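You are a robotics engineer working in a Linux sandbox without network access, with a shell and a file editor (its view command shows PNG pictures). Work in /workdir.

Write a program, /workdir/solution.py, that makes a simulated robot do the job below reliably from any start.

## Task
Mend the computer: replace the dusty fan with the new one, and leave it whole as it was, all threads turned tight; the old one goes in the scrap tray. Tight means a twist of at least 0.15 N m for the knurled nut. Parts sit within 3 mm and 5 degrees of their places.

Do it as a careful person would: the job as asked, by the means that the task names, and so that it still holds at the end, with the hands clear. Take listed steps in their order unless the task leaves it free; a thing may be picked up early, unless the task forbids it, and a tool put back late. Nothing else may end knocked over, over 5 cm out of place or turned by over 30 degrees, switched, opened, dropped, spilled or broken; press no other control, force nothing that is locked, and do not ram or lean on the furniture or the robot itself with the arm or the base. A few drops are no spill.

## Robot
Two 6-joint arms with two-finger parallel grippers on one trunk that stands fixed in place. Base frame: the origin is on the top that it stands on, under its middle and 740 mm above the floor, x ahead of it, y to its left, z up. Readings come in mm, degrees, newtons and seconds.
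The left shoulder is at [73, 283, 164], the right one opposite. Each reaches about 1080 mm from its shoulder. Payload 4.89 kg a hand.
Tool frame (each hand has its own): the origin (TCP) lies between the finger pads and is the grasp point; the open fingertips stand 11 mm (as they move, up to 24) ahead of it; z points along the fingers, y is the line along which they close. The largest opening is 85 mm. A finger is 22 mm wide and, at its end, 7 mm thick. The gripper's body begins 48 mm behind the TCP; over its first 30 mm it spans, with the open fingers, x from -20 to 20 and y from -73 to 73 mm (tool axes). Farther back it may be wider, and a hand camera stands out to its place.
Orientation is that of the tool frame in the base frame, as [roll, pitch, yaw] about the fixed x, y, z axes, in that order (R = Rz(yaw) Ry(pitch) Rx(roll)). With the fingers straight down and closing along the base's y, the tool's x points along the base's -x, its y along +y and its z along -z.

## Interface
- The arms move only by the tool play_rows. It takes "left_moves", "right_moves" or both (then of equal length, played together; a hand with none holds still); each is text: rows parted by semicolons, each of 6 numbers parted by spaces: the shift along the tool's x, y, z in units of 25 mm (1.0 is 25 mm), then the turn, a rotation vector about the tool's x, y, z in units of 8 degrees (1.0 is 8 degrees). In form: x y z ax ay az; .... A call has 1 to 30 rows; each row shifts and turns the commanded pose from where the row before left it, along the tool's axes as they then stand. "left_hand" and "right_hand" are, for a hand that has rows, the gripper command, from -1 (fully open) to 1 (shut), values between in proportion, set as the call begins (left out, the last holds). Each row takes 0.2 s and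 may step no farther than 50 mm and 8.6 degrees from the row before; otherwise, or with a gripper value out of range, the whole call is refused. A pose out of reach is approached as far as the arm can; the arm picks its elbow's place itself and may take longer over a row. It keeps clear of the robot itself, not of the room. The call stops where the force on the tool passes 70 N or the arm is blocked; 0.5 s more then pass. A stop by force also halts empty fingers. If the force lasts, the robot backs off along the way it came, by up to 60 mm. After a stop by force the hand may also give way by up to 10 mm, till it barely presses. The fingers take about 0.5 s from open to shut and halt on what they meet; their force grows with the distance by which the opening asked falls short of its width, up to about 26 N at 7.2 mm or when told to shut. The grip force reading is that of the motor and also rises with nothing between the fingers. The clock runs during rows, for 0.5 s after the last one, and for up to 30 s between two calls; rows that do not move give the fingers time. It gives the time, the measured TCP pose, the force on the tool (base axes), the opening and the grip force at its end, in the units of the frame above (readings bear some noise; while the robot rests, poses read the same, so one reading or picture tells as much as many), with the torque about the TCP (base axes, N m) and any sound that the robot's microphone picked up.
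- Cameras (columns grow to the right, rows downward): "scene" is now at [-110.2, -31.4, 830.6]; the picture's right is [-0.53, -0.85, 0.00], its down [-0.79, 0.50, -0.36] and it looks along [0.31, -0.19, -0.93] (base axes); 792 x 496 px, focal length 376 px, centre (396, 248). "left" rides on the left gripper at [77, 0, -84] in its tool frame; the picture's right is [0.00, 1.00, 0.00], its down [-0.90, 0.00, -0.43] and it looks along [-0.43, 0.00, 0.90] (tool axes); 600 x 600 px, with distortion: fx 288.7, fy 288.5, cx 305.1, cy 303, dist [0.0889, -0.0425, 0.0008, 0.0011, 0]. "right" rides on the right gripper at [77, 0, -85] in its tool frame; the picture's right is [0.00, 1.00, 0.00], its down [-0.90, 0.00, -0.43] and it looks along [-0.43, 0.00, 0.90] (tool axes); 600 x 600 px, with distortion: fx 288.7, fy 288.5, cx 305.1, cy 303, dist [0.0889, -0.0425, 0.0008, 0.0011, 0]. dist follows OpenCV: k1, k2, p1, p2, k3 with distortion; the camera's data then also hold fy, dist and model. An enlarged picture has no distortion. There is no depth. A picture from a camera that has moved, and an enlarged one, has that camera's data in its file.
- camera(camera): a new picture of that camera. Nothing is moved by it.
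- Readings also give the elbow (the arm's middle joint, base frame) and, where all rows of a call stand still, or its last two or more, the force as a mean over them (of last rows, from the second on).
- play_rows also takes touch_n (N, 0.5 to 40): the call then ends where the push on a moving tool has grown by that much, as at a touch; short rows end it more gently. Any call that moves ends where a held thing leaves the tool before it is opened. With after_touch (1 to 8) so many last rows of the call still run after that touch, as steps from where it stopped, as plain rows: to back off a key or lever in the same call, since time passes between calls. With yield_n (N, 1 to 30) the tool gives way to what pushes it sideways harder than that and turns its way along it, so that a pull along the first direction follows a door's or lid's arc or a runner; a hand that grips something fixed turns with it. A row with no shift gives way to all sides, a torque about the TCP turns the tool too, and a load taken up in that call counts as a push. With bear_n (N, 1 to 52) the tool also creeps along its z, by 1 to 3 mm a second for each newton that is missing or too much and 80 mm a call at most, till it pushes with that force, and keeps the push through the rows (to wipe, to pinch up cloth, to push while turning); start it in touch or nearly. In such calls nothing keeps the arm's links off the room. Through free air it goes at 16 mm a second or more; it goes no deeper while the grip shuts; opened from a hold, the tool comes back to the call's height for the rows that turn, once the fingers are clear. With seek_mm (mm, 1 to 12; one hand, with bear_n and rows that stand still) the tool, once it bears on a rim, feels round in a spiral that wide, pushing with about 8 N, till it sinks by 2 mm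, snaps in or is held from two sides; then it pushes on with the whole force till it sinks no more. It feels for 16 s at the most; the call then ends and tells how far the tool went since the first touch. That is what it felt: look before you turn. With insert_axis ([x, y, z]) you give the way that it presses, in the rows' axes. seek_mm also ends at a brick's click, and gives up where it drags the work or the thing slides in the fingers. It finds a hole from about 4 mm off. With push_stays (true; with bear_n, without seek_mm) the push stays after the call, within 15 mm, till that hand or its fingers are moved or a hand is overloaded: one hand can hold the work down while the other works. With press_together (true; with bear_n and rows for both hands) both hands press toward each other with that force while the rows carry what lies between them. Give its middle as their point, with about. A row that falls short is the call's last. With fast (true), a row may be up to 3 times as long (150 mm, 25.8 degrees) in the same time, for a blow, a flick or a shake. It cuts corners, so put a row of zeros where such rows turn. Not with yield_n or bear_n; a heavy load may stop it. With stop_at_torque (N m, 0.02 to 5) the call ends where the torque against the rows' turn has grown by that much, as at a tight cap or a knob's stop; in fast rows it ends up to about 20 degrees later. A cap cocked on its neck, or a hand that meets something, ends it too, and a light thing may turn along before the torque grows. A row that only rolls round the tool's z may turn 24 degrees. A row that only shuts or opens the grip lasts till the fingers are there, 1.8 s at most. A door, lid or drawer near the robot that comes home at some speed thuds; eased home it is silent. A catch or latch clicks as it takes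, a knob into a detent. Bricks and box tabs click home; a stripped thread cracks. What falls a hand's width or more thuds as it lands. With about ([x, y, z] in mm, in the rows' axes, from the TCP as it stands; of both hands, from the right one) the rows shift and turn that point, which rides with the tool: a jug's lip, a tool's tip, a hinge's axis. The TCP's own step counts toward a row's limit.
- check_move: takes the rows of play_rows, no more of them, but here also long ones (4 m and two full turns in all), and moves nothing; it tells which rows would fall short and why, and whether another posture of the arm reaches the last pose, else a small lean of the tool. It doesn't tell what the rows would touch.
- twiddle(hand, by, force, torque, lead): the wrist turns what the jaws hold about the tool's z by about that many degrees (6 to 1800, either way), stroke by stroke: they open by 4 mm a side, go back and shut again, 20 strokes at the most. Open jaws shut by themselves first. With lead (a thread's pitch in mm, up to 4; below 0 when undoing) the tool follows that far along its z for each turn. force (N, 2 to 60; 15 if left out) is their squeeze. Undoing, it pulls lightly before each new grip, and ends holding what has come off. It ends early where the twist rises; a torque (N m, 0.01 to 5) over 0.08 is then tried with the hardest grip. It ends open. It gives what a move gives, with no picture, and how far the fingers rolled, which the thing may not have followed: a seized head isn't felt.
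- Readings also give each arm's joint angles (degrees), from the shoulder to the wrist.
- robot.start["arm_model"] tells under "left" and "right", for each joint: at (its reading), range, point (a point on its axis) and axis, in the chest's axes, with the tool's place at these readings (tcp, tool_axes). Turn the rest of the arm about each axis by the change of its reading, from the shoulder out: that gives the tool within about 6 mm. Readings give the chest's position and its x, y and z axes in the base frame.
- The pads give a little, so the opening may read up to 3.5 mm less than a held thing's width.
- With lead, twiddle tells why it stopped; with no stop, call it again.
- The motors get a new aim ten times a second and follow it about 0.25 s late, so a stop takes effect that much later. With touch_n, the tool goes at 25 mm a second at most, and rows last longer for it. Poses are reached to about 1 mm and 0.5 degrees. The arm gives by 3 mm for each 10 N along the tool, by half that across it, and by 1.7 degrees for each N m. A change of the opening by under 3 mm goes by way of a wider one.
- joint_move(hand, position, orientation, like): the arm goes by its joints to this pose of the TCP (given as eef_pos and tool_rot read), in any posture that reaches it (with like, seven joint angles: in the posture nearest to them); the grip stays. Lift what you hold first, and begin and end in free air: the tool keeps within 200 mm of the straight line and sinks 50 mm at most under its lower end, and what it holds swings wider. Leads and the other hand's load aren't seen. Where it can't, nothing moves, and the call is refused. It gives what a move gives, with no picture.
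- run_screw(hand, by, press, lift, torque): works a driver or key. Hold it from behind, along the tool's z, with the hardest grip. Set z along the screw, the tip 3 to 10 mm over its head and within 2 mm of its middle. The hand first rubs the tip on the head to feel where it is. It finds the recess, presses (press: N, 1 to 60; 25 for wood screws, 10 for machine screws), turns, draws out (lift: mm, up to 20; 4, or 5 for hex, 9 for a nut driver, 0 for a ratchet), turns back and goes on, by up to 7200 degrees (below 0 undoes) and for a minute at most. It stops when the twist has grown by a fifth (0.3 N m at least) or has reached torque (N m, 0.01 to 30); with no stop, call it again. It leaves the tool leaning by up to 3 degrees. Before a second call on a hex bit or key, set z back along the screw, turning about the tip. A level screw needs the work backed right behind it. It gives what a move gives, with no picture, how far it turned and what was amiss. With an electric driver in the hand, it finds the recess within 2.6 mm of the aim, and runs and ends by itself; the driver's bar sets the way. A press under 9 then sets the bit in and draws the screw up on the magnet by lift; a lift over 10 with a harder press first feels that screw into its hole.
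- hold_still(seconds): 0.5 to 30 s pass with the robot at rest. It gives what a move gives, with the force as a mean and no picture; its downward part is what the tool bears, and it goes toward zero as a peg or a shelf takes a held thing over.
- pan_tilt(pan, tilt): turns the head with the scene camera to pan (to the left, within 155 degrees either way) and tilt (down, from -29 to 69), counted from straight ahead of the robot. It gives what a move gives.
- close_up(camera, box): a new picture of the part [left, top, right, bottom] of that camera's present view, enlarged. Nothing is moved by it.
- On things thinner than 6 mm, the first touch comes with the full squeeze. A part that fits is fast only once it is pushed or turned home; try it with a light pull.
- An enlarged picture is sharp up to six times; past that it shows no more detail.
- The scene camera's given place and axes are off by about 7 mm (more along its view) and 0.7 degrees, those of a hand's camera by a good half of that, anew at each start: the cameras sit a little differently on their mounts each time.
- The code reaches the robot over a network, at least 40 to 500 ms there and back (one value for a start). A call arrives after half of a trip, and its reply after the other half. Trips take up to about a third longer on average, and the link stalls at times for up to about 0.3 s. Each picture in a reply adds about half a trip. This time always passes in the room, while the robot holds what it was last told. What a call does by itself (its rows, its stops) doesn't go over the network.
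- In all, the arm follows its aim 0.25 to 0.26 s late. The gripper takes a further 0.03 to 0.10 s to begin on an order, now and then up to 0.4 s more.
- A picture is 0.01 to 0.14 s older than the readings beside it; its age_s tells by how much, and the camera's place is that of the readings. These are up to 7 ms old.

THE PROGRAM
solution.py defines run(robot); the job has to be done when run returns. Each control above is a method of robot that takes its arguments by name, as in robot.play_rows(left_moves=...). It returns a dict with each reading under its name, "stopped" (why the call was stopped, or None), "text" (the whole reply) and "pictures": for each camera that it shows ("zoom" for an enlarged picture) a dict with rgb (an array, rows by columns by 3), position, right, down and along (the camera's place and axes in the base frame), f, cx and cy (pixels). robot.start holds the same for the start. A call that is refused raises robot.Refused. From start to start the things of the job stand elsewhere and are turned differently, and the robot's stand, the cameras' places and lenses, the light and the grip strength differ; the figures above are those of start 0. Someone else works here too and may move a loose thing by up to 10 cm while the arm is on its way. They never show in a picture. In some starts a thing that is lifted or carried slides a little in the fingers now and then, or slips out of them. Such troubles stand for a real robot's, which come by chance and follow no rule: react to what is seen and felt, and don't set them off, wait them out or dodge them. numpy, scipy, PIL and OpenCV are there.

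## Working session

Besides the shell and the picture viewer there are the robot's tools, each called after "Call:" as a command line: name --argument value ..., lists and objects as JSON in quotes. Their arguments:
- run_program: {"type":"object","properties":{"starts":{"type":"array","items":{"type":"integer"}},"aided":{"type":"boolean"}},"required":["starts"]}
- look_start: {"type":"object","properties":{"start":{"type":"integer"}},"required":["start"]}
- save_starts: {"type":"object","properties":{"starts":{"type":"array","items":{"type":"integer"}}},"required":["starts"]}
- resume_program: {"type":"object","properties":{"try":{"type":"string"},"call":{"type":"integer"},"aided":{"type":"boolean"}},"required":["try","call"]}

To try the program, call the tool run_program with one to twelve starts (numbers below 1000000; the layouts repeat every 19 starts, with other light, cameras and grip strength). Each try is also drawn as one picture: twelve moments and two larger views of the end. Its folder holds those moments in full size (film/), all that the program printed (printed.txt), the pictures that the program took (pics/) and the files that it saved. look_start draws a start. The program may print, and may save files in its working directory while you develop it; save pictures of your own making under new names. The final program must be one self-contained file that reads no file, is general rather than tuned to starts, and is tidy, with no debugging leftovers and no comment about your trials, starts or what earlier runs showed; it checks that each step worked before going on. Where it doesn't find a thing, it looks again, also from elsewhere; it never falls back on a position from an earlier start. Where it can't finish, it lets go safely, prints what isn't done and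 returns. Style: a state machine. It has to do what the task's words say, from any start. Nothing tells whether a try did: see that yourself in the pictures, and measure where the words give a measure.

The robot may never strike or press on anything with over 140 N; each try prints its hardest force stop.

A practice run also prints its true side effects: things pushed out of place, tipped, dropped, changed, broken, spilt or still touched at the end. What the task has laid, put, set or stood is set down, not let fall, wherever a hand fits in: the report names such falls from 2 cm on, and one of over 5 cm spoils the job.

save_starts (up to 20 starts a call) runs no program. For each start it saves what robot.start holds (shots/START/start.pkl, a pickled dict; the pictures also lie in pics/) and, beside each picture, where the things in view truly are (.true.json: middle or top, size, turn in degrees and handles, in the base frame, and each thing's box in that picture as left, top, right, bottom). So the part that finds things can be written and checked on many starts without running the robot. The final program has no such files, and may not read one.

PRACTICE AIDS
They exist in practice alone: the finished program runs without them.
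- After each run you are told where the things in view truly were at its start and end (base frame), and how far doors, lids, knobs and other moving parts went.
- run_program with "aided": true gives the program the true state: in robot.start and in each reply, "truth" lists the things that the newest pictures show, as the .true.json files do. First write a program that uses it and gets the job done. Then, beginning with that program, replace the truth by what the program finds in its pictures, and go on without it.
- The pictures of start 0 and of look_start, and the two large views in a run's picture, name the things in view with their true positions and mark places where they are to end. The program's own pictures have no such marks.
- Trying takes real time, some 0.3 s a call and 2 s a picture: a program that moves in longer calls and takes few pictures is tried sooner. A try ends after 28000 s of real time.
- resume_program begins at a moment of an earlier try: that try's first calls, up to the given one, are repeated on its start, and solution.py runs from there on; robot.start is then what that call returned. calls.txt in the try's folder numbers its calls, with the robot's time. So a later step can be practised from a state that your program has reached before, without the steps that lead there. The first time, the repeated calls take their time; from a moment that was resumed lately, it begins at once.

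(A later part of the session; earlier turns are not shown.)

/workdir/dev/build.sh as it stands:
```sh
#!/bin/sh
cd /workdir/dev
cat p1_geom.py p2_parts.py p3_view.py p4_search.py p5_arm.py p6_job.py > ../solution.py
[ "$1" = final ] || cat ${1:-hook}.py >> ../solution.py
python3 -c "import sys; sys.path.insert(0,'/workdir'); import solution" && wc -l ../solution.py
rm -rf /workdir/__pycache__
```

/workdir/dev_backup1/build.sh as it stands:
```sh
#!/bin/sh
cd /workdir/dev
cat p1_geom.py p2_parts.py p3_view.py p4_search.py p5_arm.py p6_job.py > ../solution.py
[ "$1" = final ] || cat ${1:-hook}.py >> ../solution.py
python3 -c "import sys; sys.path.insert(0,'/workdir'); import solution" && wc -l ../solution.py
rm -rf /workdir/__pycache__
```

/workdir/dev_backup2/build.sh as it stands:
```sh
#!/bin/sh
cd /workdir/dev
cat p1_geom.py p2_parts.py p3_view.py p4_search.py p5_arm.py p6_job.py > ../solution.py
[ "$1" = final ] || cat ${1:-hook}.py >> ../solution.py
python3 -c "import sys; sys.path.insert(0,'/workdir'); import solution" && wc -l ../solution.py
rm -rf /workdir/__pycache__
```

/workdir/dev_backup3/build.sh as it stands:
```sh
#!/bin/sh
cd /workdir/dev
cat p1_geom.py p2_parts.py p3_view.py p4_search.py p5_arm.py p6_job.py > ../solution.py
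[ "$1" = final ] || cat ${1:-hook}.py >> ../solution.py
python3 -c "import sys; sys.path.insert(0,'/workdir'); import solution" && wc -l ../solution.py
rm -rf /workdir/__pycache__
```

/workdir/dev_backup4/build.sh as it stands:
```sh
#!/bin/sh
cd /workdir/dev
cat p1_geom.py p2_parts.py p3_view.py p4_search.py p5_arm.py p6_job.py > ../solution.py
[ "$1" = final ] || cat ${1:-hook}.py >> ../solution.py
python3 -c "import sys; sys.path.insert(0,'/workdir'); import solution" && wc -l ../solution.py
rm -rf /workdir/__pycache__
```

```bash
cd /workdir; sed -n 232,425p dev/p6_job.py
```

```text
    def lifted(self, tool, exactly=False):
        """A pose of the hand, raised if need be to the lowest height at which it and its load may pass there."""
        arm = self.arm
        if arm.load:
            length, width, height = arm.load.size
            under = corners(np.linspace(-length, length, 10) / 2, np.linspace(-width, width, 5) / 2, (0, -height))
            lows = np.r_[place(arm.held, under), finger_ends(arm.gap)]
        else:
            lows = corners((-22, 0, 22), np.linspace(-54, 54, 7), (fingertips(0) + 12,))
        lows = place(tool, np.r_[lows, HAND])
        by = max(self.table + LOOSE_HEIGHT - lows[:, 2].min(), 8 - self.clearance(lows, 12, 1, arm.load))
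        return raised(tool, by if exactly or by > 0 else 0)

    def way(self, goal, pace):
        """Poses to the goal, or to the lowest safe place over it. A load is kept as low as is safe;
        an empty hand that comes from high up stays there till it is over the goal."""
        arm, loaded = self.arm, self.arm.load is not None
        start, end = self.lifted(arm.aim), self.lifted(goal)
        over = end if loaded or start[2, 3] < 250 else raised(end, max(0, start[2, 3] - end[2, 3]))
        across = arm.between(start, over, pace, 8 if pace < 50 else 45) + [end] * (over is not end)
        poses = [arm.aim]
        for tool in [self.lifted(tool, loaded) for tool in [arm.aim] + across]:
            poses += arm.between(poses[-1], tool, 1.5 * pace if len(poses) > 1 else pace / 2, 8.2 if pace < 50 else 46)
        return poses[1:]

    def can_work_at(self, tool):
        """Whether the hand reaches that pose and, if it leans, keeps the arm off the table and the room."""
        wrist, forearm = self.arm.links(tool)
        clear = self.beyond_zone(wrist[:3, 3]) < 0 and forearm[2, 3] > self.table + 140 \
            and not self.by_leaflet(forearm, (63, 113))
        return (clear or tilt_of(tool @ DOWNWARD) < 10) and self.arm.reaches(*self.way(tool, pace=150), tool)

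    def travel(self, goal, gap=None):
        poses = self.way(goal, 15 if self.arm.load else 30)
        self.arm.follow(poses + poses[-1:], gap)

    def withdraw(self):
        """Takes the hand straight up and out of the scene camera's way."""
        if apart(self.arm.aim, LOOKOUT) > 5:
            self.arm.move(raised(self.arm.aim, max(0, LOOKOUT[2, 3] - self.arm.aim[2, 3])), 45)
            self.arm.move(LOOKOUT, 45, gap=85)

    def come_over(self, where):
        """Brings the hand, at its present height, over a pose."""
        self.arm.move(hand_at(*where[:2, 3], self.arm.aim[2, 3], 180), 45)

    def park_spare_arm(self):
        """Draws the right arm in and swings it round behind its base."""
        arm = self.spare
        heading = arm.heading(arm.pose)
        if abs(heading - PARKED) > 5:
            pivot = level(*arm.base, 0, heading)
            arm.move(pose(place(pivot, (380, WRIST_OFFSET, 600)), arm.aim[:3, :3]), 45)
            tucked = np.linalg.inv(pivot) @ arm.aim
            angles = np.linspace(heading, PARKED, int(abs(heading - PARKED) / 6.5) + 2)[1:]
            arm.follow([level(*arm.base, 0, angle) @ tucked for angle in angles])

    # ------------------------------------------------------------ picking up and setting down

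    def hand_room(self, part, tool, gap):
        """How far the hand stays from the table and the other things as it closes on a part at that pose."""
        tip = fingertips(gap)
        side = np.r_[np.linspace((part.size[1] / 2 + 1, tip), (gap / 2 + 9, tip), 5),
                     np.linspace((gap / 2 + 9, tip), (gap / 2 + 20, tip - 38), 9), [(60, -35)]]
        fingers = place(tool, [(x, sign * y, z) for x in np.linspace(-11, 11, 6) for sign in (-1, 1) for y, z in side])
        body = place(tool, HAND)
        return min(self.clearance(fingers, 1, 10, part), fingers[:, 2].min() - self.table + 1,
                   self.clearance(body, 12, 2, part) - 3, body[:, 2].min() - self.table - 12)

    def closing_lines(self, part):
        """Lines along which the fingers may close on a part, as its turn, their yaw and roll, and how odd that
        is: across the part, or rolled less than it, or for the nut also along the computer's walls."""
        up = part.where[2, :3]
        first, step = (0, min(part.period, 180)) if part.period else (np.degrees(np.arctan2(up[1], up[0])), 30)
        for turn in first + np.arange(0, 360, step):
            x, y, z = (part.where @ level(0, 0, 0, turn))[:3, 1]
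            yaw, roll = np.degrees(np.arctan2(-x, y)), np.degrees(np.arctan2(z, np.hypot(x, y)))
            slack = np.clip(roll, -450 / part.size[1], 450 / part.size[1])     # till one pad sits 8 mm over the other
            for less in (0, slack) if abs(roll) > 4 else (0,):
                if abs(roll - less) < 45:
                    yield turn, yaw, roll - less, bool(less) + abs(roll) / 20
        if part is self.nut:
            for yaw in yaw_of(self.computer.where) + np.arange(0, 360, 90):
                yield 0, yaw, 0, (-0.4 if self.barred else 1) + 5 * abs(level(0, 0, 0, yaw)[:3, 1] @ part.where[:3, 2])

    def stances(self, part):
        """Turns of the hand on a part, each with the hand's orientation, square to the part or pitched,
        and how odd that is."""
        for turn, yaw, roll, odd in self.closing_lines(part):
            rolled = level(0, 0, 0, yaw) @ nudge((0, 0, 0, roll, 0, 0)) @ DOWNWARD
            square = pitch_in(rolled, part.where)
            for pitch in (wrap(square, 180), *range(-30, 61, 15)):
                askew = abs(wrap(square - pitch, 180))
                if -31 < pitch < 61 and part.size[0] * np.sin(np.radians(askew)) < 70:
                    yield turn, rolled @ nudge((0, 0, 0, 0, pitch, 0)), odd + (askew > 0.01) + askew / 35 + abs(pitch) / 40

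    def grasps(self, part):
        """Turns and poses of the hand on a part, each with how odd it is: the plain one, deep and in the
        middle, and for a loose part others that are off the middle, shallow or askew."""
        if part.seated:
            for turn in (0, 180):
                yield turn, part.where @ level(0, 0, part.grip_height, turn) @ DOWNWARD, 0
            return
        tip, floor = fingertips(part.size[1]), part.box(part.where)[:, 2].min()
        middle, shifts = place(part.where, (0, 0, part.grip_height - tip + 6)), max(1, part.size[0] // 36)
        for turn, stance, odd in self.stances(part):
            bite = 6 + 2.5 * abs(np.sin(np.radians(pitch_in(stance, part.where))))
            along = 14 * (part.where @ level(0, 0, 0, turn))[:3, 0] if part.period else 6 * stance[:3, 0]
            for shift in range(-shifts, shifts + 1):
                tool = pose(middle + shift * along) @ stance @ pose((0, 0, bite - tip))
                tool = raised(tool, max(0, floor + 2 - place(tool, finger_ends(part.size[1]))[:, 2].min()))
                for lift in (0, 4):
                    yield turn, raised(tool, lift), odd + bool(shift) + abs(shift) / 5 + bool(lift)

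    def choose_grasp(self, part):
        """The turn and pose of the hand in the part's frame, and its opening, that suit best: with room
        for the hand, not tried in vain and, if it lies in the open, such that it can be set down upright."""
        arm, options = self.arm, []
        in_the_open = not self.barred and self.computer.distance(part.where[:3, 3]) > 0
        for turn, tool, odd in self.grasps(part):
            swing = abs(arm.wrist(tool) - arm.wrist(arm.aim))
            tried = sum(apart(tool, other) < 8 and abs(tool[:3, 1] @ other[:3, 1]) > 0.9 for other in self.barred)
            overturned = in_the_open * max(0, abs(pitch_in(tool, part.where)) - TIPPING - 60) // 8
            for gap in (part.open_gap, part.size[1] + 7):
                room = 2 if part.seated else min(self.hand_room(part, tool, gap), 2)
                demerit = (2 * tried - room // 2, overturned, round(odd), part is self.new_fan and turn % 180 > 0,
                           round(odd, 1), -gap, swing)
                options.append((demerit, turn, tool, gap))
        beyond = []
        for _, turn, tool, gap in sorted(options, key=lambda option: option[0]):
            if not any(np.allclose(tool[:3, :3], other[:3, :3]) for other in beyond):
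                if self.can_work_at(tool):
                    return turn, np.linalg.inv(part.where) @ tool, gap
                beyond.append(tool)
        raise Setback(f'the {part.name} is out of reach')

    def pick(self, part):
        arm = self.arm
        turn, grasp, gap = self.choose_grasp(part)

        def tool_at(back):
            return part.where @ grasp @ pose((0, 0, -back))

        def give_up(why):
            self.barred.append(tool_at(0))
            raise Setback(why)

        def look_again():
            expected = part.where
            seen = tilt_of(expected) < OVERTURNED and self.sight(self.look(part.box(expected, 20)), part, expected, 20)
            if not seen or np.any(np.abs(difference(expected, part.where)) > (6, 6, 6, 10, 10, 10)):
                part.where = expected
                if not part.fallen:     # a fallen part may lie half hidden, and is felt for
                    give_up(f'the {part.name} has moved')

        depth, touch = 5 + fingertips(gap) - part.box(np.linalg.inv(grasp))[:, 2].min(), 3 if part.fallen else 6
        self.travel(tool_at(depth), gap)
        if arm.feel(tool_at(depth)[2, 3] - arm.pose[2, 3], touch, 5) > 3:
            give_up(f'something is in the way over the {part.name}')
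        look_again()
        arm.settle(tool_at(depth))
        short = arm.feel(tool_at(0)[:3, 3] - tool_at(depth)[:3, 3], touch)
        look_again()
        if short > (6 if self.barred else 2.5):
            give_up(f'the fingers find no room beside the {part.name}')
        arm.settle(tool_at(short + 1 if short > 2.5 else 0))
        arm.grip(0)
        least = 6 if part is self.nut and tilt_of(part.where) > OVERTURNED else part.size[1] - 3.5
        if not least < arm.gap < part.size[1] + 3.5:
            give_up(f'the fingers have missed the {part.name}')
        guarded = part.seated or part.fallen
        self.note_held(part, turn)
        if guarded and arm.feel(part.entry + 3, 12, 3) > 4:
            arm.release(part.open_gap)
            part.fallen = True
            give_up(f'the {part.name} sticks')
        self.barred = []

    def note_held(self, part, turn):
        """Notes the part as held, squared up by the fingers."""
        arm = self.arm
        x, _, z = place(np.linalg.inv(arm.pose), part.where[:3, 3])
        arm.load, arm.width, part.seated = part, arm.gap, False
        arm.held = nudge((x, 0, z, 0, pitch_in(arm.pose, part.where), 0)) @ DOWNWARD \
            @ level(0, 0, 0, -turn if part.period else 0)

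    def take(self, part, is_home):
        """Takes a part by a plain hold, or gives False if it lies where it belongs already. A part that
        gives no such hold where it lies is first moved to a free place, and turned upright on the way."""
        arm = self.arm
        for _ in range(6):
            self.find(part)
            if is_home():
```

```bash
cd /workdir; sed -n 30,45p runs/035_start133/calls.txt | cut -c1-220; echo ...; sed -n 292,318p runs/035_start133/calls.txt | cut -c1-220; cat dev/hook.py | head -80; ls runs | tail -8
```

```text
30 44.5 s close_up
31 47.1 s play_rows
32 47.2 s close_up
33 48.4 s play_rows
34 51.2 s play_rows
35 51.4 s close_up
36 53.4 s play_rows
37 56.6 s play_rows
38 58.5 s play_rows
39 61.8 s play_rows
40 61.9 s close_up
41 63.1 s play_rows
42 64.2 s play_rows
43 65.6 s play_rows
44 68.8 s play_rows
45 70.3 s play_rows
...
292 423.2 s play_rows
293 425.1 s play_rows
294 428.3 s play_rows
295 428.5 s close_up
296 429.7 s play_rows
297 430.7 s play_rows
298 431.8 s play_rows
299 433.0 s play_rows
300 434.4 s play_rows
301 434.6 s close_up
302 436.3 s play_rows
303 443.0 s play_rows
304 444.4 s play_rows
305 445.9 s play_rows
306 446.0 s close_up
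307 447.6 s play_rows
308 448.7 s play_rows
309 450.1 s play_rows
310 451.0 s play_rows
311 451.1 s close_up
312 451.4 s check_move
313 455.0 s play_rows
314 455.1 s close_up
315 455.4 s check_move
316 456.6 s play_rows
317 456.7 s close_up
318 457.0 s check_move


# ================= development hook =================
import pickle, time, traceback
np.set_printoptions(suppress=True, precision=1, linewidth=200)
def _desc(T): return 'None' if T is None else '%s yaw %.1f tilt %.1f' % (T[:3, 3].round(1), yaw_of(T), tilt_of(T))
class _Spy:
    def __init__(s, robot):
        s._r = robot; s.start = robot.start; s.Refused = robot.Refused; s.n = 0; s.truth = {}; s.clock = 0
    def __getattr__(s, name):
        f = getattr(s._r, name)
        def call(**kw):
            rep = f(**kw)
            if name != 'check_move': s.n += 1
            s.clock = rep.get('clock', s.clock)
            for t in rep.get('truth') or []:
                if 'centre' in t:
                    o = s.truth.get(t['name'])
                    if o and t['name'] not in _NAMES.values() and np.abs(np.subtract(o['centre'], t['centre'])).max() > 1.5 and 'plug' not in t['name']: print('MOVED', t['name'], o['centre'], t['centre'])
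                    s.truth[t['name']] = t
            if name == 'play_rows' and 'left_moves' in kw:
                o = {k: v for k, v in kw.items() if k not in ('left_moves', 'insert_axis')}
                extra = [l[:110] for l in rep['text'].split('\n') if not l.startswith(('clock', 'left_', 'right_', 'chest', 'head', 'left joints', 'right joints'))]
                print('      #%d t=%.0f rows%d %s -> %s %s F%s Tz%.2f gap %.1f j6 %.0f %s' % (s.n, s.clock, kw['left_moves'].count(';') + 1, o or '', rep['left_eef_pos'], rep['left_tool_rot'], rep['left_ft_force'], rep['left_ft_torque'][2], rep['left_finger_gap'], rep['left_joint angles'][6], extra or ''))
            elif name == 'check_move':
                if 'fall short' in rep['text']: print('      check:', rep['text'][:110])
            else: print('      #%d %s %s' % (s.n, name, kw if name != 'play_rows' else ''))
            return rep
        return call
_NAMES = {'nut': 'knurled nut', 'duct': 'air duct', 'dusty fan': 'dusty fan', 'new fan': 'fan', 'scrap tray': 'scrap tray', 'computer': 'class computer'}
def run(robot):
    global track, fit, tint, fallen_by_colour, fallen_by_outline
    tint0 = tint
    def tint(*a):
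        last['t'] = tint0(*a); return last['t']
    spy = _Spy(robot)
    fit0, track0, last = fit, track, {}
    def fit(*a, **k):
        r = fit0(*a, **k)
        if last.get('r') is None or r[1] > last['r'][1]: last['r'] = r
        return r
    def track(view, thing, guess, spread, *a, **k):
        last['t'] = None; last['r'] = None
        w = track0(view, thing, guess, spread, *a, **k); r = last['r']; t = spy.truth.get(_NAMES.get(thing.name))
        if (w is None and r[1] > 0.5) or SAVE_ALL:
            pickle.dump(dict(picture=view.picture, tool=view.tool, camera=view.camera, clear=view.clear, where=r[0], truth=spy.truth, guess=guess), open('view_%03d_%s.pkl' % (spy.n, thing.name.replace(' ', '_')), 'wb'))
        if last['t'] is not None and TINT: print('     tint', thing.name, '%.3f %.3f %.3f' % tuple(last['t']), 'share %.2f' % r[1])
        print('    see %s %s: %s share %.2f n %d%s%s' % (thing.name, 'ok' if w is not None else 'NO', _desc(r[0]), r[1], r[2],
              ' held %s' % difference(DOWNWARD, np.linalg.inv(view.tool) @ r[0]) if spread is HELD else '', ' | true %s %s tilt %s' % (t['centre'], t['yaw'], t['tilt']) if t else ''))
        return w
    if RESUME:
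        job = pickle.loads(open(RESUME, 'rb').read()) if False else None
    job = Job(spy)
    for st in State:
        if st is State.DONE: continue
        def wrap_state(f, st=st):
            def g():
                print('== %s after call %d t=%.0f' % (st.name, spy.n, spy.clock)); return f()
            return g
        setattr(job, st.name.lower(), wrap_state(getattr(job, st.name.lower())))
    cg0 = job.choose_grasp
    def cg(part):
        t0 = time.process_time(); turn, grasp, gap = cg0(part); tool = part.where @ grasp
        if not part.seated: print('GRASP' if part.fallen else 'grasp', part.name, 'tilt %.0f turn %.0f gap %.0f held pitch %.0f hand tilt %.0f at' % (tilt_of(part.where), turn, gap, pitch_in(tool, part.where), tilt_of(tool @ DOWNWARD)), grasp[:3, 3], 'room %.1f' % job.hand_room(part, tool, gap), '%.0fs' % (time.process_time() - t0))
        return turn, grasp, gap
    job.choose_grasp = cg
    follow1, since = job.arm.follow, [0]
    def follow_logged(poses, gap=None, **o):
        part = job.arm.load
        if not part: since[0] = spy.clock
        try:
            return follow1(poses, gap, **o)
        except Setback as e:
            if 'slipped' in e.args[0]:
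                print('SLIP', part.name, 'top at', place(np.linalg.inv(job.computer.where), part.where[:3, 3]), 'held %.1f s' % (spy.clock - since[0]), o)
            raise
    job.arm.follow = follow_logged
    if DROPS:
        rng = np.random.default_rng(int(abs(robot.start['pictures']['scene']['position'][0]) * 1000) + SEED)
        arm, follow0, left = job.arm, job.arm.follow, dict(DROPS)
035_start139
035_start140
035_start141
035_start142
035_start143
036_start133
037_start133
038_start133
```

```bash
cd /workdir; cat > solution.py <<'E'
Z = '0 0 0 0 0 0'
def run(robot):
    def yaw():
        r = robot.camera(camera='left')
        t = {t['name']: t for t in r['truth']}
        return t['knurled nut']['yaw'], t['knurled nut']['centre'][2]
    print('before', yaw())
    r = robot.play_rows(left_moves=';'.join([Z] * 3), left_hand=1)
    print('grip', r['left_grip_force'], r['left_finger_gap'], r['left_ft_torque'])
    for k in range(14):
        r = robot.play_rows(left_moves='0 0 0 0 0 -0.3')
        t0 = r['left_ft_torque'][2]
        tz = [robot.hold_still(seconds=0.5)['left_ft_torque'][2] for _ in range(2)]
        print(k, r['left_tool_rot'][2], 'Tz', t0, tz, yaw(), r['left_finger_gap'], r['stopped'])
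    robot.play_rows(left_moves=';'.join([Z] * 3), left_hand=0)
E
```

```text
(no output)
```

Call:
resume_program --try "runs/035_start133" --call 35 --aided true

```text
start 133: the program ran to its end; ended at 101 s after 59 calls; force stops 0; side effects: none; picture: runs/039_start133/film.png
truly, at the start (base frame, mm): fan middle [217.0, -42.0, 18.0], turned -42.0 degrees; air duct middle [146.0, 132.0, 46.0], turned -90.0 degrees; knurled nut middle [146.0, 100.0, 60.0], turned -90.0 degrees; dusty fan middle [146.0, 160.0, 43.0], turned -90.0 degrees; scrap tray top [176.0, -221.0, 4.0], turned -94.0 degrees; computer leaflet middle [506.0, 515.0, 133.0], turned -90.0 degrees; vice jaw middle [740.0, 200.0, 130.0], slid to -0.0 (shut 0.0, open 80.0); vice screw bar middle [740.0, 125.0, 106.0], turned to 0.0 degrees (shut 0.0, open 200.0); red patch lead middle [270.0, 530.0, 2.0]; yellow patch lead middle [270.0, 594.0, 2.0]; balance pan middle [820.0, 622.0, 153.0], turned 0.0 degrees
truly, at the end (base frame, mm): fan middle [217.0, -42.0, 18.0], turned -42.0 degrees; air duct middle [146.0, 133.0, 46.0], turned -90.0 degrees; knurled nut middle [146.0, 100.0, 60.0], turned -62.0 degrees; dusty fan middle [146.0, 160.0, 43.0], turned -90.0 degrees; scrap tray top [176.0, -221.0, 4.0], turned -94.0 degrees; class computer middle [164.0, 130.0, 37.0], turned -90.0 degrees; repair board middle [199.0, 70.0, 5.0], turned -90.0 degrees; scrap tray middle [176.0, -221.0, 13.0], turned -94.0 degrees
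truly, parts that move: vice jaw slides from 0 (shut) to 80 (open) mm: -0 at the start, -0 to -0 on the way, -0 at the end; vice screw bar turns from 0 (shut) to 200 (open) degrees: 0 at the start, 0 to 0 on the way, 0 at the end
before (-90.0, 60.0)
grip 35.4 24.8 [-0.11, 0.13, 0.11]
0 -18.8 Tz -0.03 [0.06, 0.06] (-90.0, 60.0) 24.6 None
1 -16.5 Tz -0.03 [-0.07, 0.05] (-89.0, 60.0) 24.6 None
2 -13.9 Tz -0.05 [-0.01, 0.04] (-87.0, 60.0) 24.6 None
3 -11.7 Tz -0.06 [0.0, 0.02] (-85.0, 60.0) 24.6 None
4 -9.4 Tz -0.03 [0.04, 0.0] (-83.0, 60.0) 24.6 None
5 -6.8 Tz -0.02 [0.02, 0.02] (-81.0, 60.0) 24.6 None
6 -4.5 Tz -0.03 [0.04, 0.0] (-78.0, 60.0) 23.9 None
7 -1.9 Tz -0.08 [-0.02, 0.0] (-76.0, 60.0) 23.9 None
8 0.5 Tz -0.02 [0.04, 0.0] (-74.0, 60.0) 23.9 None
9 3.1 Tz 0.05 [0.04, 0.05] (-71.0, 60.0) 23.9 None
10 5.1 Tz -0.03 [-0.01, -0.01] (-69.0, 60.0) 23.9 None
11 7.6 Tz 0.0 [-0.05, -0.05] (-66.0, 60.0) 23.9 None
12 9.9 Tz 0.0 [0.0, -0.02] (-64.0, 60.0) 23.9 None
13 12.4 Tz -0.04 [-0.02, 0.03] (-62.0, 60.0) 23.9 None
```

Call:
resume_program --try "runs/035_start133" --call 311 --aided true

```text
start 133: the program ran to its end; ended at 500 s after 59 calls; force stops 0; side effects: none; picture: runs/040_start133/film.png
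truly, at the start (base frame, mm): fan middle [217.0, -42.0, 18.0], turned -42.0 degrees; air duct middle [146.0, 132.0, 46.0], turned -90.0 degrees; knurled nut middle [146.0, 100.0, 60.0], turned -90.0 degrees; dusty fan middle [146.0, 160.0, 43.0], turned -90.0 degrees; scrap tray top [176.0, -221.0, 4.0], turned -94.0 degrees; computer leaflet middle [506.0, 515.0, 133.0], turned -90.0 degrees; vice jaw middle [740.0, 200.0, 130.0], slid to -0.0 (shut 0.0, open 80.0); vice screw bar middle [740.0, 125.0, 106.0], turned to 0.0 degrees (shut 0.0, open 200.0); red patch lead middle [270.0, 530.0, 2.0]; yellow patch lead middle [270.0, 594.0, 2.0]; balance pan middle [820.0, 622.0, 153.0], turned 0.0 degrees
truly, at the end (base frame, mm): fan middle [146.0, 163.0, 43.0], turned -92.0 degrees; air duct middle [145.0, 135.0, 46.0], turned -92.0 degrees; knurled nut middle [144.0, 103.0, 60.0], turned 146.0 degrees; dusty fan middle [177.0, -226.0, 12.0], turned -154.0 degrees; scrap tray top [176.0, -221.0, 4.0], turned -94.0 degrees; class computer middle [163.0, 132.0, 37.0], turned -92.0 degrees; repair board middle [199.0, 70.0, 5.0], turned -90.0 degrees; scrap tray middle [176.0, -221.0, 13.0], turned -94.0 degrees
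truly, parts that move: vice jaw slides from 0 (shut) to 80 (open) mm: -0 at the start, -0 to -0 on the way, -0 at the end; vice screw bar turns from 0 (shut) to 200 (open) degrees: 0 at the start, 0 to 0 on the way, 0 at the end
before (114.0, 60.0)
grip 35.5 24.1 [-0.18, -0.05, 0.06]
0 -169.1 Tz -0.26 [-0.06, -0.04] (115.0, 60.0) 24.3 None
1 -166.5 Tz -0.18 [-0.01, -0.06] (117.0, 60.0) 24.3 None
2 -164.1 Tz -0.23 [-0.07, -0.02] (119.0, 60.0) 24.3 None
3 -161.8 Tz -0.14 [-0.08, -0.02] (122.0, 60.0) 24.3 None
4 -159.3 Tz -0.11 [0.02, -0.04] (124.0, 60.0) 24.3 None
5 -157.0 Tz -0.11 [-0.04, -0.03] (126.0, 60.0) 24.3 None
6 -154.3 Tz -0.13 [-0.05, -0.05] (129.0, 60.0) 24.3 None
7 -152.1 Tz -0.14 [-0.05, -0.07] (131.0, 60.0) 24.3 None
8 -149.5 Tz -0.09 [-0.05, -0.01] (134.0, 60.0) 24.3 None
9 -147.1 Tz -0.06 [-0.03, 0.0] (137.0, 60.0) 24.3 None
10 -144.7 Tz -0.07 [-0.02, 0.01] (139.0, 60.0) 24.3 None
11 -142.5 Tz -0.05 [-0.01, -0.01] (141.0, 60.0) 24.3 None
12 -140.0 Tz -0.03 [-0.01, -0.01] (144.0, 60.0) 24.3 None
13 -137.4 Tz -0.04 [0.0, -0.03] (146.0, 60.0) 24.3 None
```

```bash
cd /workdir; dev/build.sh; for d in runs/035_start* runs/03[0-3]_start*; do echo -n "$d: "; awk '/== TIGHTEN/{f=1} /== INSPECT/{f=0} f' $d/printed.txt | grep stop_at_torque | sed -E 's/.*stop_at_torque.: ([0-9.]+).*(Tz[-0-9.]+) gap ([0-9.]+) j6 (-?[0-9]+) *(.{0,40}).*/[\1 \2 j6 \4]/' | tr '\n' ' '; echo; done | cut -c1-200
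```

```text
1771 ../solution.py
runs/035_start132: [0.25 Tz0.01 j6 -60] [0.25 Tz0.00 j6 -60] [0.25 Tz0.01 j6 -59] [0.25 Tz-0.13 j6 33] [0.2 Tz-0.17 j6 58] 
runs/035_start133: [0.25 Tz-0.02 j6 -26] [0.2 Tz0.06 j6 56] 
runs/035_start134: [0.25 Tz-0.10 j6 -26] [0.2 Tz0.16 j6 59] 
runs/035_start135: [0.25 Tz-0.14 j6 -26] [0.2 Tz-0.15 j6 58] 
runs/035_start136: [0.25 Tz-0.16 j6 -23] [0.2 Tz-0.06 j6 56] 
runs/035_start137: [0.25 Tz-0.09 j6 -37] [0.2 Tz-0.18 j6 54] 
runs/035_start138: [0.25 Tz0.01 j6 -60] [0.25 Tz-0.04 j6 -60] [0.25 Tz0.00 j6 -60] [0.25 Tz-0.17 j6 34] [0.2 Tz-0.04 j6 55] 
runs/035_start139: [0.25 Tz-0.10 j6 37] [0.2 Tz-0.10 j6 30] [0.25 Tz-0.18 j6 59] [0.2 Tz-0.17 j6 58] 
runs/035_start140: [0.25 Tz-0.08 j6 -25] [0.2 Tz-0.09 j6 56] 
runs/035_start141: [0.25 Tz-0.12 j6 -24] [0.2 Tz-0.06 j6 59] 
runs/035_start142: [0.25 Tz-0.01 j6 -25] [0.2 Tz-0.05 j6 58] 
runs/035_start143: [0.25 Tz-0.11 j6 -28] [0.2 Tz-0.02 j6 52] 
runs/030_start102: 
runs/031_start100: [0.25 Tz-0.12 j6 -30] [0.2 Tz-0.16 j6 60] 
runs/031_start101: [0.25 Tz-0.09 j6 -32] [0.2 Tz-0.19 j6 59] 
runs/031_start102: [0.25 Tz-0.16 j6 -28] [0.2 Tz-0.15 j6 55] 
runs/031_start105: [0.25 Tz-0.10 j6 -25] [0.2 Tz-0.09 j6 58] 
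runs/031_start108: 
runs/031_start110: [0.25 Tz-0.16 j6 -23] [0.2 Tz-0.10 j6 57] 
runs/032_start104: 
runs/032_start106: 
runs/032_start108: 
runs/032_start111: 
runs/033_start102: 
runs/033_start104: 
runs/033_start108: 
runs/033_start111: 
```

```bash
cd /workdir; awk '/== TIGHTEN/{f=1} /== INSPECT/{f=0} f' runs/035_start133/printed.txt | cut -c1-330; sed -n 425,470p dev/p6_job.py
```

```text
== TIGHTEN after call 271 t=432
      #272 t=433 rows3 {'left_hand': 0.0117647058823529} -> [144.7, 102.0, 80.7] [180.0, -0.1, -80.7] F[1.0, 0.5, 0.6] Tz0.00 gap 42.1 j6 150 
      #273 t=434 rows4  -> [144.6, 102.0, 80.6] [-179.9, -0.1, -170.8] F[0.6, 0.2, 0.4] Tz0.02 gap 42.1 j6 60 
      #274 close_up {'camera': 'left', 'box': [175, 115, 600, 540]}
    see computer ok: [145.2 134.4  52.8] yaw -91.5 tilt 0.0 share 0.97 n 193 | true [163.0, 132.0, 37.0] -91.0 tilt 0
    see nut ok: [144.3 102.   66.8] yaw -91.5 tilt 0.0 share 0.95 n 78 | true [144.0, 102.0, 60.0] -156.0 tilt 0
      #275 t=436 rows3 {'left_hand': 1.0} -> [144.5, 102.1, 80.6] [-179.9, -0.1, -170.6] F[-0.5, 0.3, -0.1] Tz-0.02 gap 24.0 j6 60 
      #276 t=443 rows30 {'stop_at_torque': 0.25} -> [144.5, 102.4, 80.7] [-179.9, 0.1, 103.0] F[0.3, 0.0, -1.0] Tz-0.02 gap 24.7 j6 -26 ['stopped in row 23 (left hand): the torque grew by the amount asked; the commanded pose is now the measured one']
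      #277 t=444 rows3 {'left_hand': 0.0117647058823529} -> [144.5, 102.3, 80.6] [-179.9, 0.1, 103.1] F[-0.4, 0.2, -0.8] Tz-0.02 gap 42.5 j6 -26 
      #278 t=446 rows4  -> [144.4, 102.4, 80.4] [179.9, -0.2, -170.8] F[0.1, 1.2, -0.6] Tz-0.01 gap 42.5 j6 60 
      #279 close_up {'camera': 'left', 'box': [173, 114, 600, 541]}
    see computer ok: [145.3 135.   52.8] yaw -91.7 tilt 0.0 share 0.97 n 193 | true [163.0, 132.0, 37.0] -91.0 tilt 0
    see nut ok: [144.4 102.6  66.6] yaw -91.7 tilt 0.0 share 0.94 n 78 | true [144.0, 103.0, 60.0] 120.0 tilt 0
      #280 t=448 rows3 {'left_hand': 1.0} -> [144.0, 102.8, 80.6] [179.9, -0.2, -170.9] F[-1.3, 2.3, 1.9] Tz0.09 gap 24.3 j6 60 
      #281 t=449 rows30 {'stop_at_torque': 0.2} -> [144.3, 102.8, 80.6] [179.8, -0.3, -174.9] F[0.2, 0.6, 1.1] Tz0.06 gap 24.3 j6 56 ['stopped in row 3 (left hand): the torque grew by the amount asked; the commanded pose is now the measured one']
      #282 t=450 rows3 {'left_hand': 0.0117647058823529} -> [144.3, 102.8, 80.6] [179.8, -0.4, -174.9] F[-0.2, -0.6, -0.1] Tz0.03 gap 42.3 j6 56 
      #283 t=451 rows1  -> [144.3, 102.8, 80.5] [179.8, -0.4, -171.0] F[0.8, 0.0, 0.3] Tz-0.02 gap 42.3 j6 60 
      #284 close_up {'camera': 'left', 'box': [173, 115, 600, 542]}
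    see computer ok: [145.1 135.2  52.9] yaw -91.9 tilt 0.0 share 0.97 n 194 | true [163.0, 132.0, 37.0] -92.0 tilt 0
    see nut ok: [144.  102.8  66.7] yaw -91.9 tilt 0.0 share 0.96 n 78 | true [144.0, 103.0, 60.0] 114.0 tilt 0
            if is_home():
                return False
            self.pick(part)
            x, _, z = arm.held[:3, 3]
            square = tilt_of(DOWNWARD @ arm.held) < 4 and (part is self.old_fan or abs(arm.held[1, 1]) > 0.9)
            if square and abs(x) < 4 and z < part.grip_height + 2.5 and tilt_of(part.where) < OVERTURNED:
                return True
            self.put_aside()
        raise Setback(f'the {part.name} gives no good hold')

    def set_down(self, goal, gap):
        """Lowers the load till it stands at about that pose, and opens the fingers to that gap."""
        arm, part = self.arm, self.arm.load
        to_go = goal[2, 3] - (arm.pose @ arm.held)[2, 3]
        if arm.feel(to_go + 13, 6, 4) > 3 or not 1 < arm.feel(-26, 4) < 25:
            raise Setback(f'the {part.name} meets no support where it should')
        arm.release(gap)

    def free_spot(self, part):
        """A place on the bare table near the computer, on the side away from the working arm."""
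        spots, room = self.bare[:, :3], self.bare[:, 3]
        for thing in self.things:
            if thing is not part and thing.where is not None and not thing.seated:
                room = np.minimum(room, thing.distance(spots) - 25)
        offset = spots[:, :2] - self.computer.where[:2, 3]
        lacking = np.maximum(0, 50 + part.size[0] / 4 - room) + np.maximum(0, self.beyond_zone(spots) + 20)
        cost = np.hypot(*offset.T) + 20 * lacking + 5 * np.maximum(0, offset[:, 1]) + 5 * np.maximum(0, -offset[:, 0])
        return spots[cost.argmin(), :2]

    def put_aside(self):
        """Sets the load down on a free place, as nearly upright as the hand can bring it."""
        arm, part = self.arm, self.arm.load
        spot = self.free_spot(part)
        pitch = np.clip(-pitch_in(np.eye(4), arm.held), -TIPPING, TIPPING)
        lows = np.r_[part.box(arm.held), finger_ends(arm.gap)]
        for turn in sorted(range(-135, 181, 45), key=abs):
            turned = hand_at(0, 0, 0, yaw_of(arm.aim) + turn, pitch)
            middle = part.box(turned @ arm.held).mean(0)
            tool = pose((*(spot - middle[:2]), self.table - place(turned, lows)[:, 2].min())) @ turned
            if self.hand_room(part, tool, part.open_gap) > 0 and self.can_work_at(tool):
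                self.travel(tool)
                self.set_down(tool @ arm.held, part.open_gap)
                self.travel(arm.aim)
                if not part.fallen and not self.sight(self.look(part.box(part.where, 20)), part, part.where, 20):
                    raise Setback(f'the {part.name} is not where it was put')
                return
```

```bash
cd /workdir; awk '/== RUN_NUT/{f=1} /== INSPECT/{f=0} f' runs/035_start139/printed.txt | grep -E 'see nut|stop_at|==' | cut -c1-250; for d in runs/0*_start*; do awk '/== TIGHTEN/{f=1} /== INSPECT/{f=0} f' $d/printed.txt 2>/dev/null | grep stop_at_torque | sed -E 's/.*stop_at_torque.: ([0-9.]+).*(Tz[-0-9.]+) gap ([0-9.]+) j6 (-?[0-9]+) *(.{0,40}).*/\1:\4/' | tr '\n' ' '; echo; done | grep . | sort | uniq -c | sort -rn | awk '{$1="";print}' | tr '\n' '|'
```

```text
== RUN_NUT after call 217 t=333
    see nut ok: [194.3  51.   71.7] yaw -90.9 tilt 0.0 share 0.96 n 77 | true [194.0, 51.0, 65.0] 146.0 tilt 0
      #222 t=340 rows13 {'bear_n': 4, 'stop_at_torque': 0.08} -> [194.3, 50.9, 83.3] [179.8, 0.0, -20.4] F[-0.4, -0.9, 2.3] Tz0.02 gap 23.9 j6 -150 
    see nut ok: [194.5  50.8  71.1] yaw -90.8 tilt 0.0 share 0.95 n 77 | true [194.0, 51.0, 64.0] -154.0 tilt 0
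      #229 t=352 rows13 {'bear_n': 4, 'stop_at_torque': 0.08} -> [194.2, 51.0, 82.3] [179.6, -0.2, -20.2] F[0.4, -0.1, 3.7] Tz0.02 gap 23.9 j6 -150 
    see nut ok: [194.1  51.4  70.1] yaw -90.9 tilt 0.0 share 0.97 n 77 | true [194.0, 51.0, 64.0] -94.0 tilt 0
      #236 t=364 rows13 {'bear_n': 4, 'stop_at_torque': 0.08} -> [194.0, 50.9, 82.1] [179.7, 0.0, -20.0] F[-0.4, 1.1, 3.6] Tz0.00 gap 23.9 j6 -150 
    see nut ok: [194.3  51.2  69.8] yaw -90.9 tilt 0.0 share 0.95 n 77 | true [194.0, 51.0, 63.0] -34.0 tilt 0
      #242 t=375 rows13 {'bear_n': 4, 'stop_at_torque': 0.08} -> [194.5, 51.1, 82.1] [179.5, -0.2, -20.3] F[-1.0, 0.0, 2.6] Tz0.02 gap 24.4 j6 -150 
    see nut ok: [194.4  51.1  69.1] yaw -90.9 tilt 0.0 share 0.94 n 78 | true [194.0, 51.0, 62.0] 26.0 tilt 0
      #249 t=387 rows13 {'bear_n': 4, 'stop_at_torque': 0.08} -> [194.1, 50.9, 80.7] [179.6, 0.1, -20.3] F[-0.2, 1.2, 3.4] Tz0.03 gap 23.9 j6 -150 
    see nut ok: [194.5  51.3  68.3] yaw -90.9 tilt 0.0 share 0.97 n 77 | true [194.0, 51.0, 62.0] 86.0 tilt 0
      #255 t=398 rows13 {'bear_n': 4, 'stop_at_torque': 0.08} -> [194.3, 51.2, 78.9] [179.4, 0.0, -20.4] F[-1.7, -3.9, 4.0] Tz0.01 gap 24.2 j6 -151 
    see nut ok: [194.4  51.2  67.7] yaw -91.0 tilt 0.0 share 0.97 n 78 | true [194.0, 51.0, 61.0] 146.0 tilt 0
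      #262 t=410 rows13 {'bear_n': 4, 'stop_at_torque': 0.08} -> [194.0, 50.9, 79.9] [179.9, 0.0, -20.7] F[-3.5, 0.9, 3.9] Tz-0.03 gap 24.4 j6 -151 
    see nut ok: [194.   51.2  66.8] yaw -91.1 tilt 0.0 share 0.88 n 78 | true [194.0, 51.0, 60.0] -155.0 tilt 0
      #268 t=420 rows13 {'bear_n': 4, 'stop_at_torque': 0.08} -> [194.0, 51.3, 79.6] [-179.6, -0.2, -141.3] F[0.5, 0.3, -0.3] Tz-0.01 gap 23.8 j6 89 ['stopped in row 4 (left hand): the torque grew by the amount asked; the commanded pose is now the me
    see nut ok: [193.9  51.5  66.8] yaw -91.1 tilt 0.0 share 0.88 n 77 | true [194.0, 51.0, 60.0] 143.0 tilt 0
== TIGHTEN after call 272 t=424
    see nut ok: [193.8  51.   67.1] yaw -91.1 tilt 0.0 share 0.96 n 77 | true [194.0, 51.0, 60.0] 143.0 tilt 0
      #277 t=431 rows30 {'stop_at_torque': 0.25} -> [193.9, 51.2, 80.4] [-179.7, 0.3, 166.8] F[0.5, -0.5, 0.7] Tz-0.10 gap 24.4 j6 37 ['stopped in row 7 (left hand): the torque grew by the amount asked; the commanded pose is now the measured one']
    see nut ok: [193.6  51.2  67.1] yaw -91.2 tilt 0.0 share 0.96 n 77 | true [194.0, 51.0, 60.0] 123.0 tilt 0
      #282 t=438 rows30 {'stop_at_torque': 0.2} -> [193.9, 51.2, 80.4] [-179.7, 0.5, 159.6] F[0.3, 1.4, 0.8] Tz-0.10 gap 24.4 j6 30 ['stopped in row 9 (left hand): the torque grew by the amount asked; the commanded pose is now the measured one']
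    see nut ok: [193.4  51.3  67.1] yaw -91.4 tilt 0.1 share 0.97 n 77 | true [193.0, 51.0, 60.0] 116.0 tilt 0
      #288 t=444 rows30 {'stop_at_torque': 0.25} -> [193.9, 51.5, 81.4] [-179.9, 0.5, -171.6] F[0.3, 0.2, 0.4] Tz-0.18 gap 24.1 j6 59 ['stopped in row 2 (left hand): the torque grew by the amount asked; the commanded pose is now the measured one']
    see nut ok: [193.4  51.3  67.2] yaw -91.5 tilt 0.0 share 0.95 n 77 | true [193.0, 51.0, 60.0] 114.0 tilt 0
      #297 t=453 rows30 {'stop_at_torque': 0.2} -> [193.3, 51.9, 81.5] [180.0, 0.3, -172.5] F[1.2, 1.1, 0.8] Tz-0.17 gap 24.0 j6 58 ['stopped in row 3 (left hand): the torque grew by the amount asked; the commanded pose is now the measured one']
    see nut ok: [192.6  52.1  67.2] yaw -91.6 tilt 0.0 share 0.94 n 78 | true [193.0, 52.0, 60.0] 113.0 tilt 0
 0.25:-26 0.2:59| 0.25:-25 0.2:56| 0.25:-25 0.2:58| 0.25:-24 0.2:58| 0.25:-37 0.2:54| 0.25:-26 0.2:58| 0.25:-25 0.2:59| 0.25:-24 0.2:59| 0.25:-23 0.2:58| 0.25:-23 0.2:56| 0.25:-22 0.2:57| 0.25:-20 0.2:58| 0.25:37 0.2:30 0.25:59 0.2:58| 0.25:36 0.2:59| 0.25:36 0.2:55| 0.25:36 0.2:27 0.25:58 0.2:58| 0.25:35 0.2:58| 0.25:-60 0.25:-60 0.25:-60 0.25:36 0.2:59| 0.25:-60 0.25:-60 0.25:-60 0.25:36 0.2:57| 0.25:-60 0.25:-60 0.25:-60 0.25:36 0.2:56| 0.25:-60 0.25:-60 0.25:-60 0.25:35 0.2:59| 0.25:-60 0.25:-60 0.25:-60 0.25:35 0.2:58| 0.25:-60 0.25:-60 0.25:-60 0.25:34 0.2:55| 0.25:-60 0.25:-60 0.25:-60 0.25:32 0.2:58| 0.25:-60 0.25:-60 0.25:-59 0.25:33 0.2:58| 0.25:-59 0.25:-60 0.25:-60 0.25:34 0.2:59| 0.25:-46 0.2:43| 0.25:-42 0.2:48| 0.25:-36 0.2:54| 0.25:-35 0.2:58| 0.25:-34 0.2:57| 0.25:-32 0.2:59| 0.25:-31 0.2:59| 0.25:-30 0.2:60| 0.25:-29 0.2:57| 0.25:-28 0.2:60| 0.25:-28 0.2:59| 0.25:-28 0.2:58| 0.25:-28 0.2:55| 0.25:-28 0.2:52| 0.25:-27 0.2:58| 0.25:-26 0.2:56|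 0.25:-26 0.2:53| 0.25:-25 0.2:55| 0.25:-24 0.2:60| 0.25:-24 0.2:57| 0.25:-24 0.2:56| 0.25:-23 0.2:59| 0.25:-23 0.2:57| 0.25:-22 0.2:60| 0.25:-19 0.2:60| 0.25:-18 0.2:44| 0.25:-17 0.2:59| 0.25:-16 0.2:45|
```

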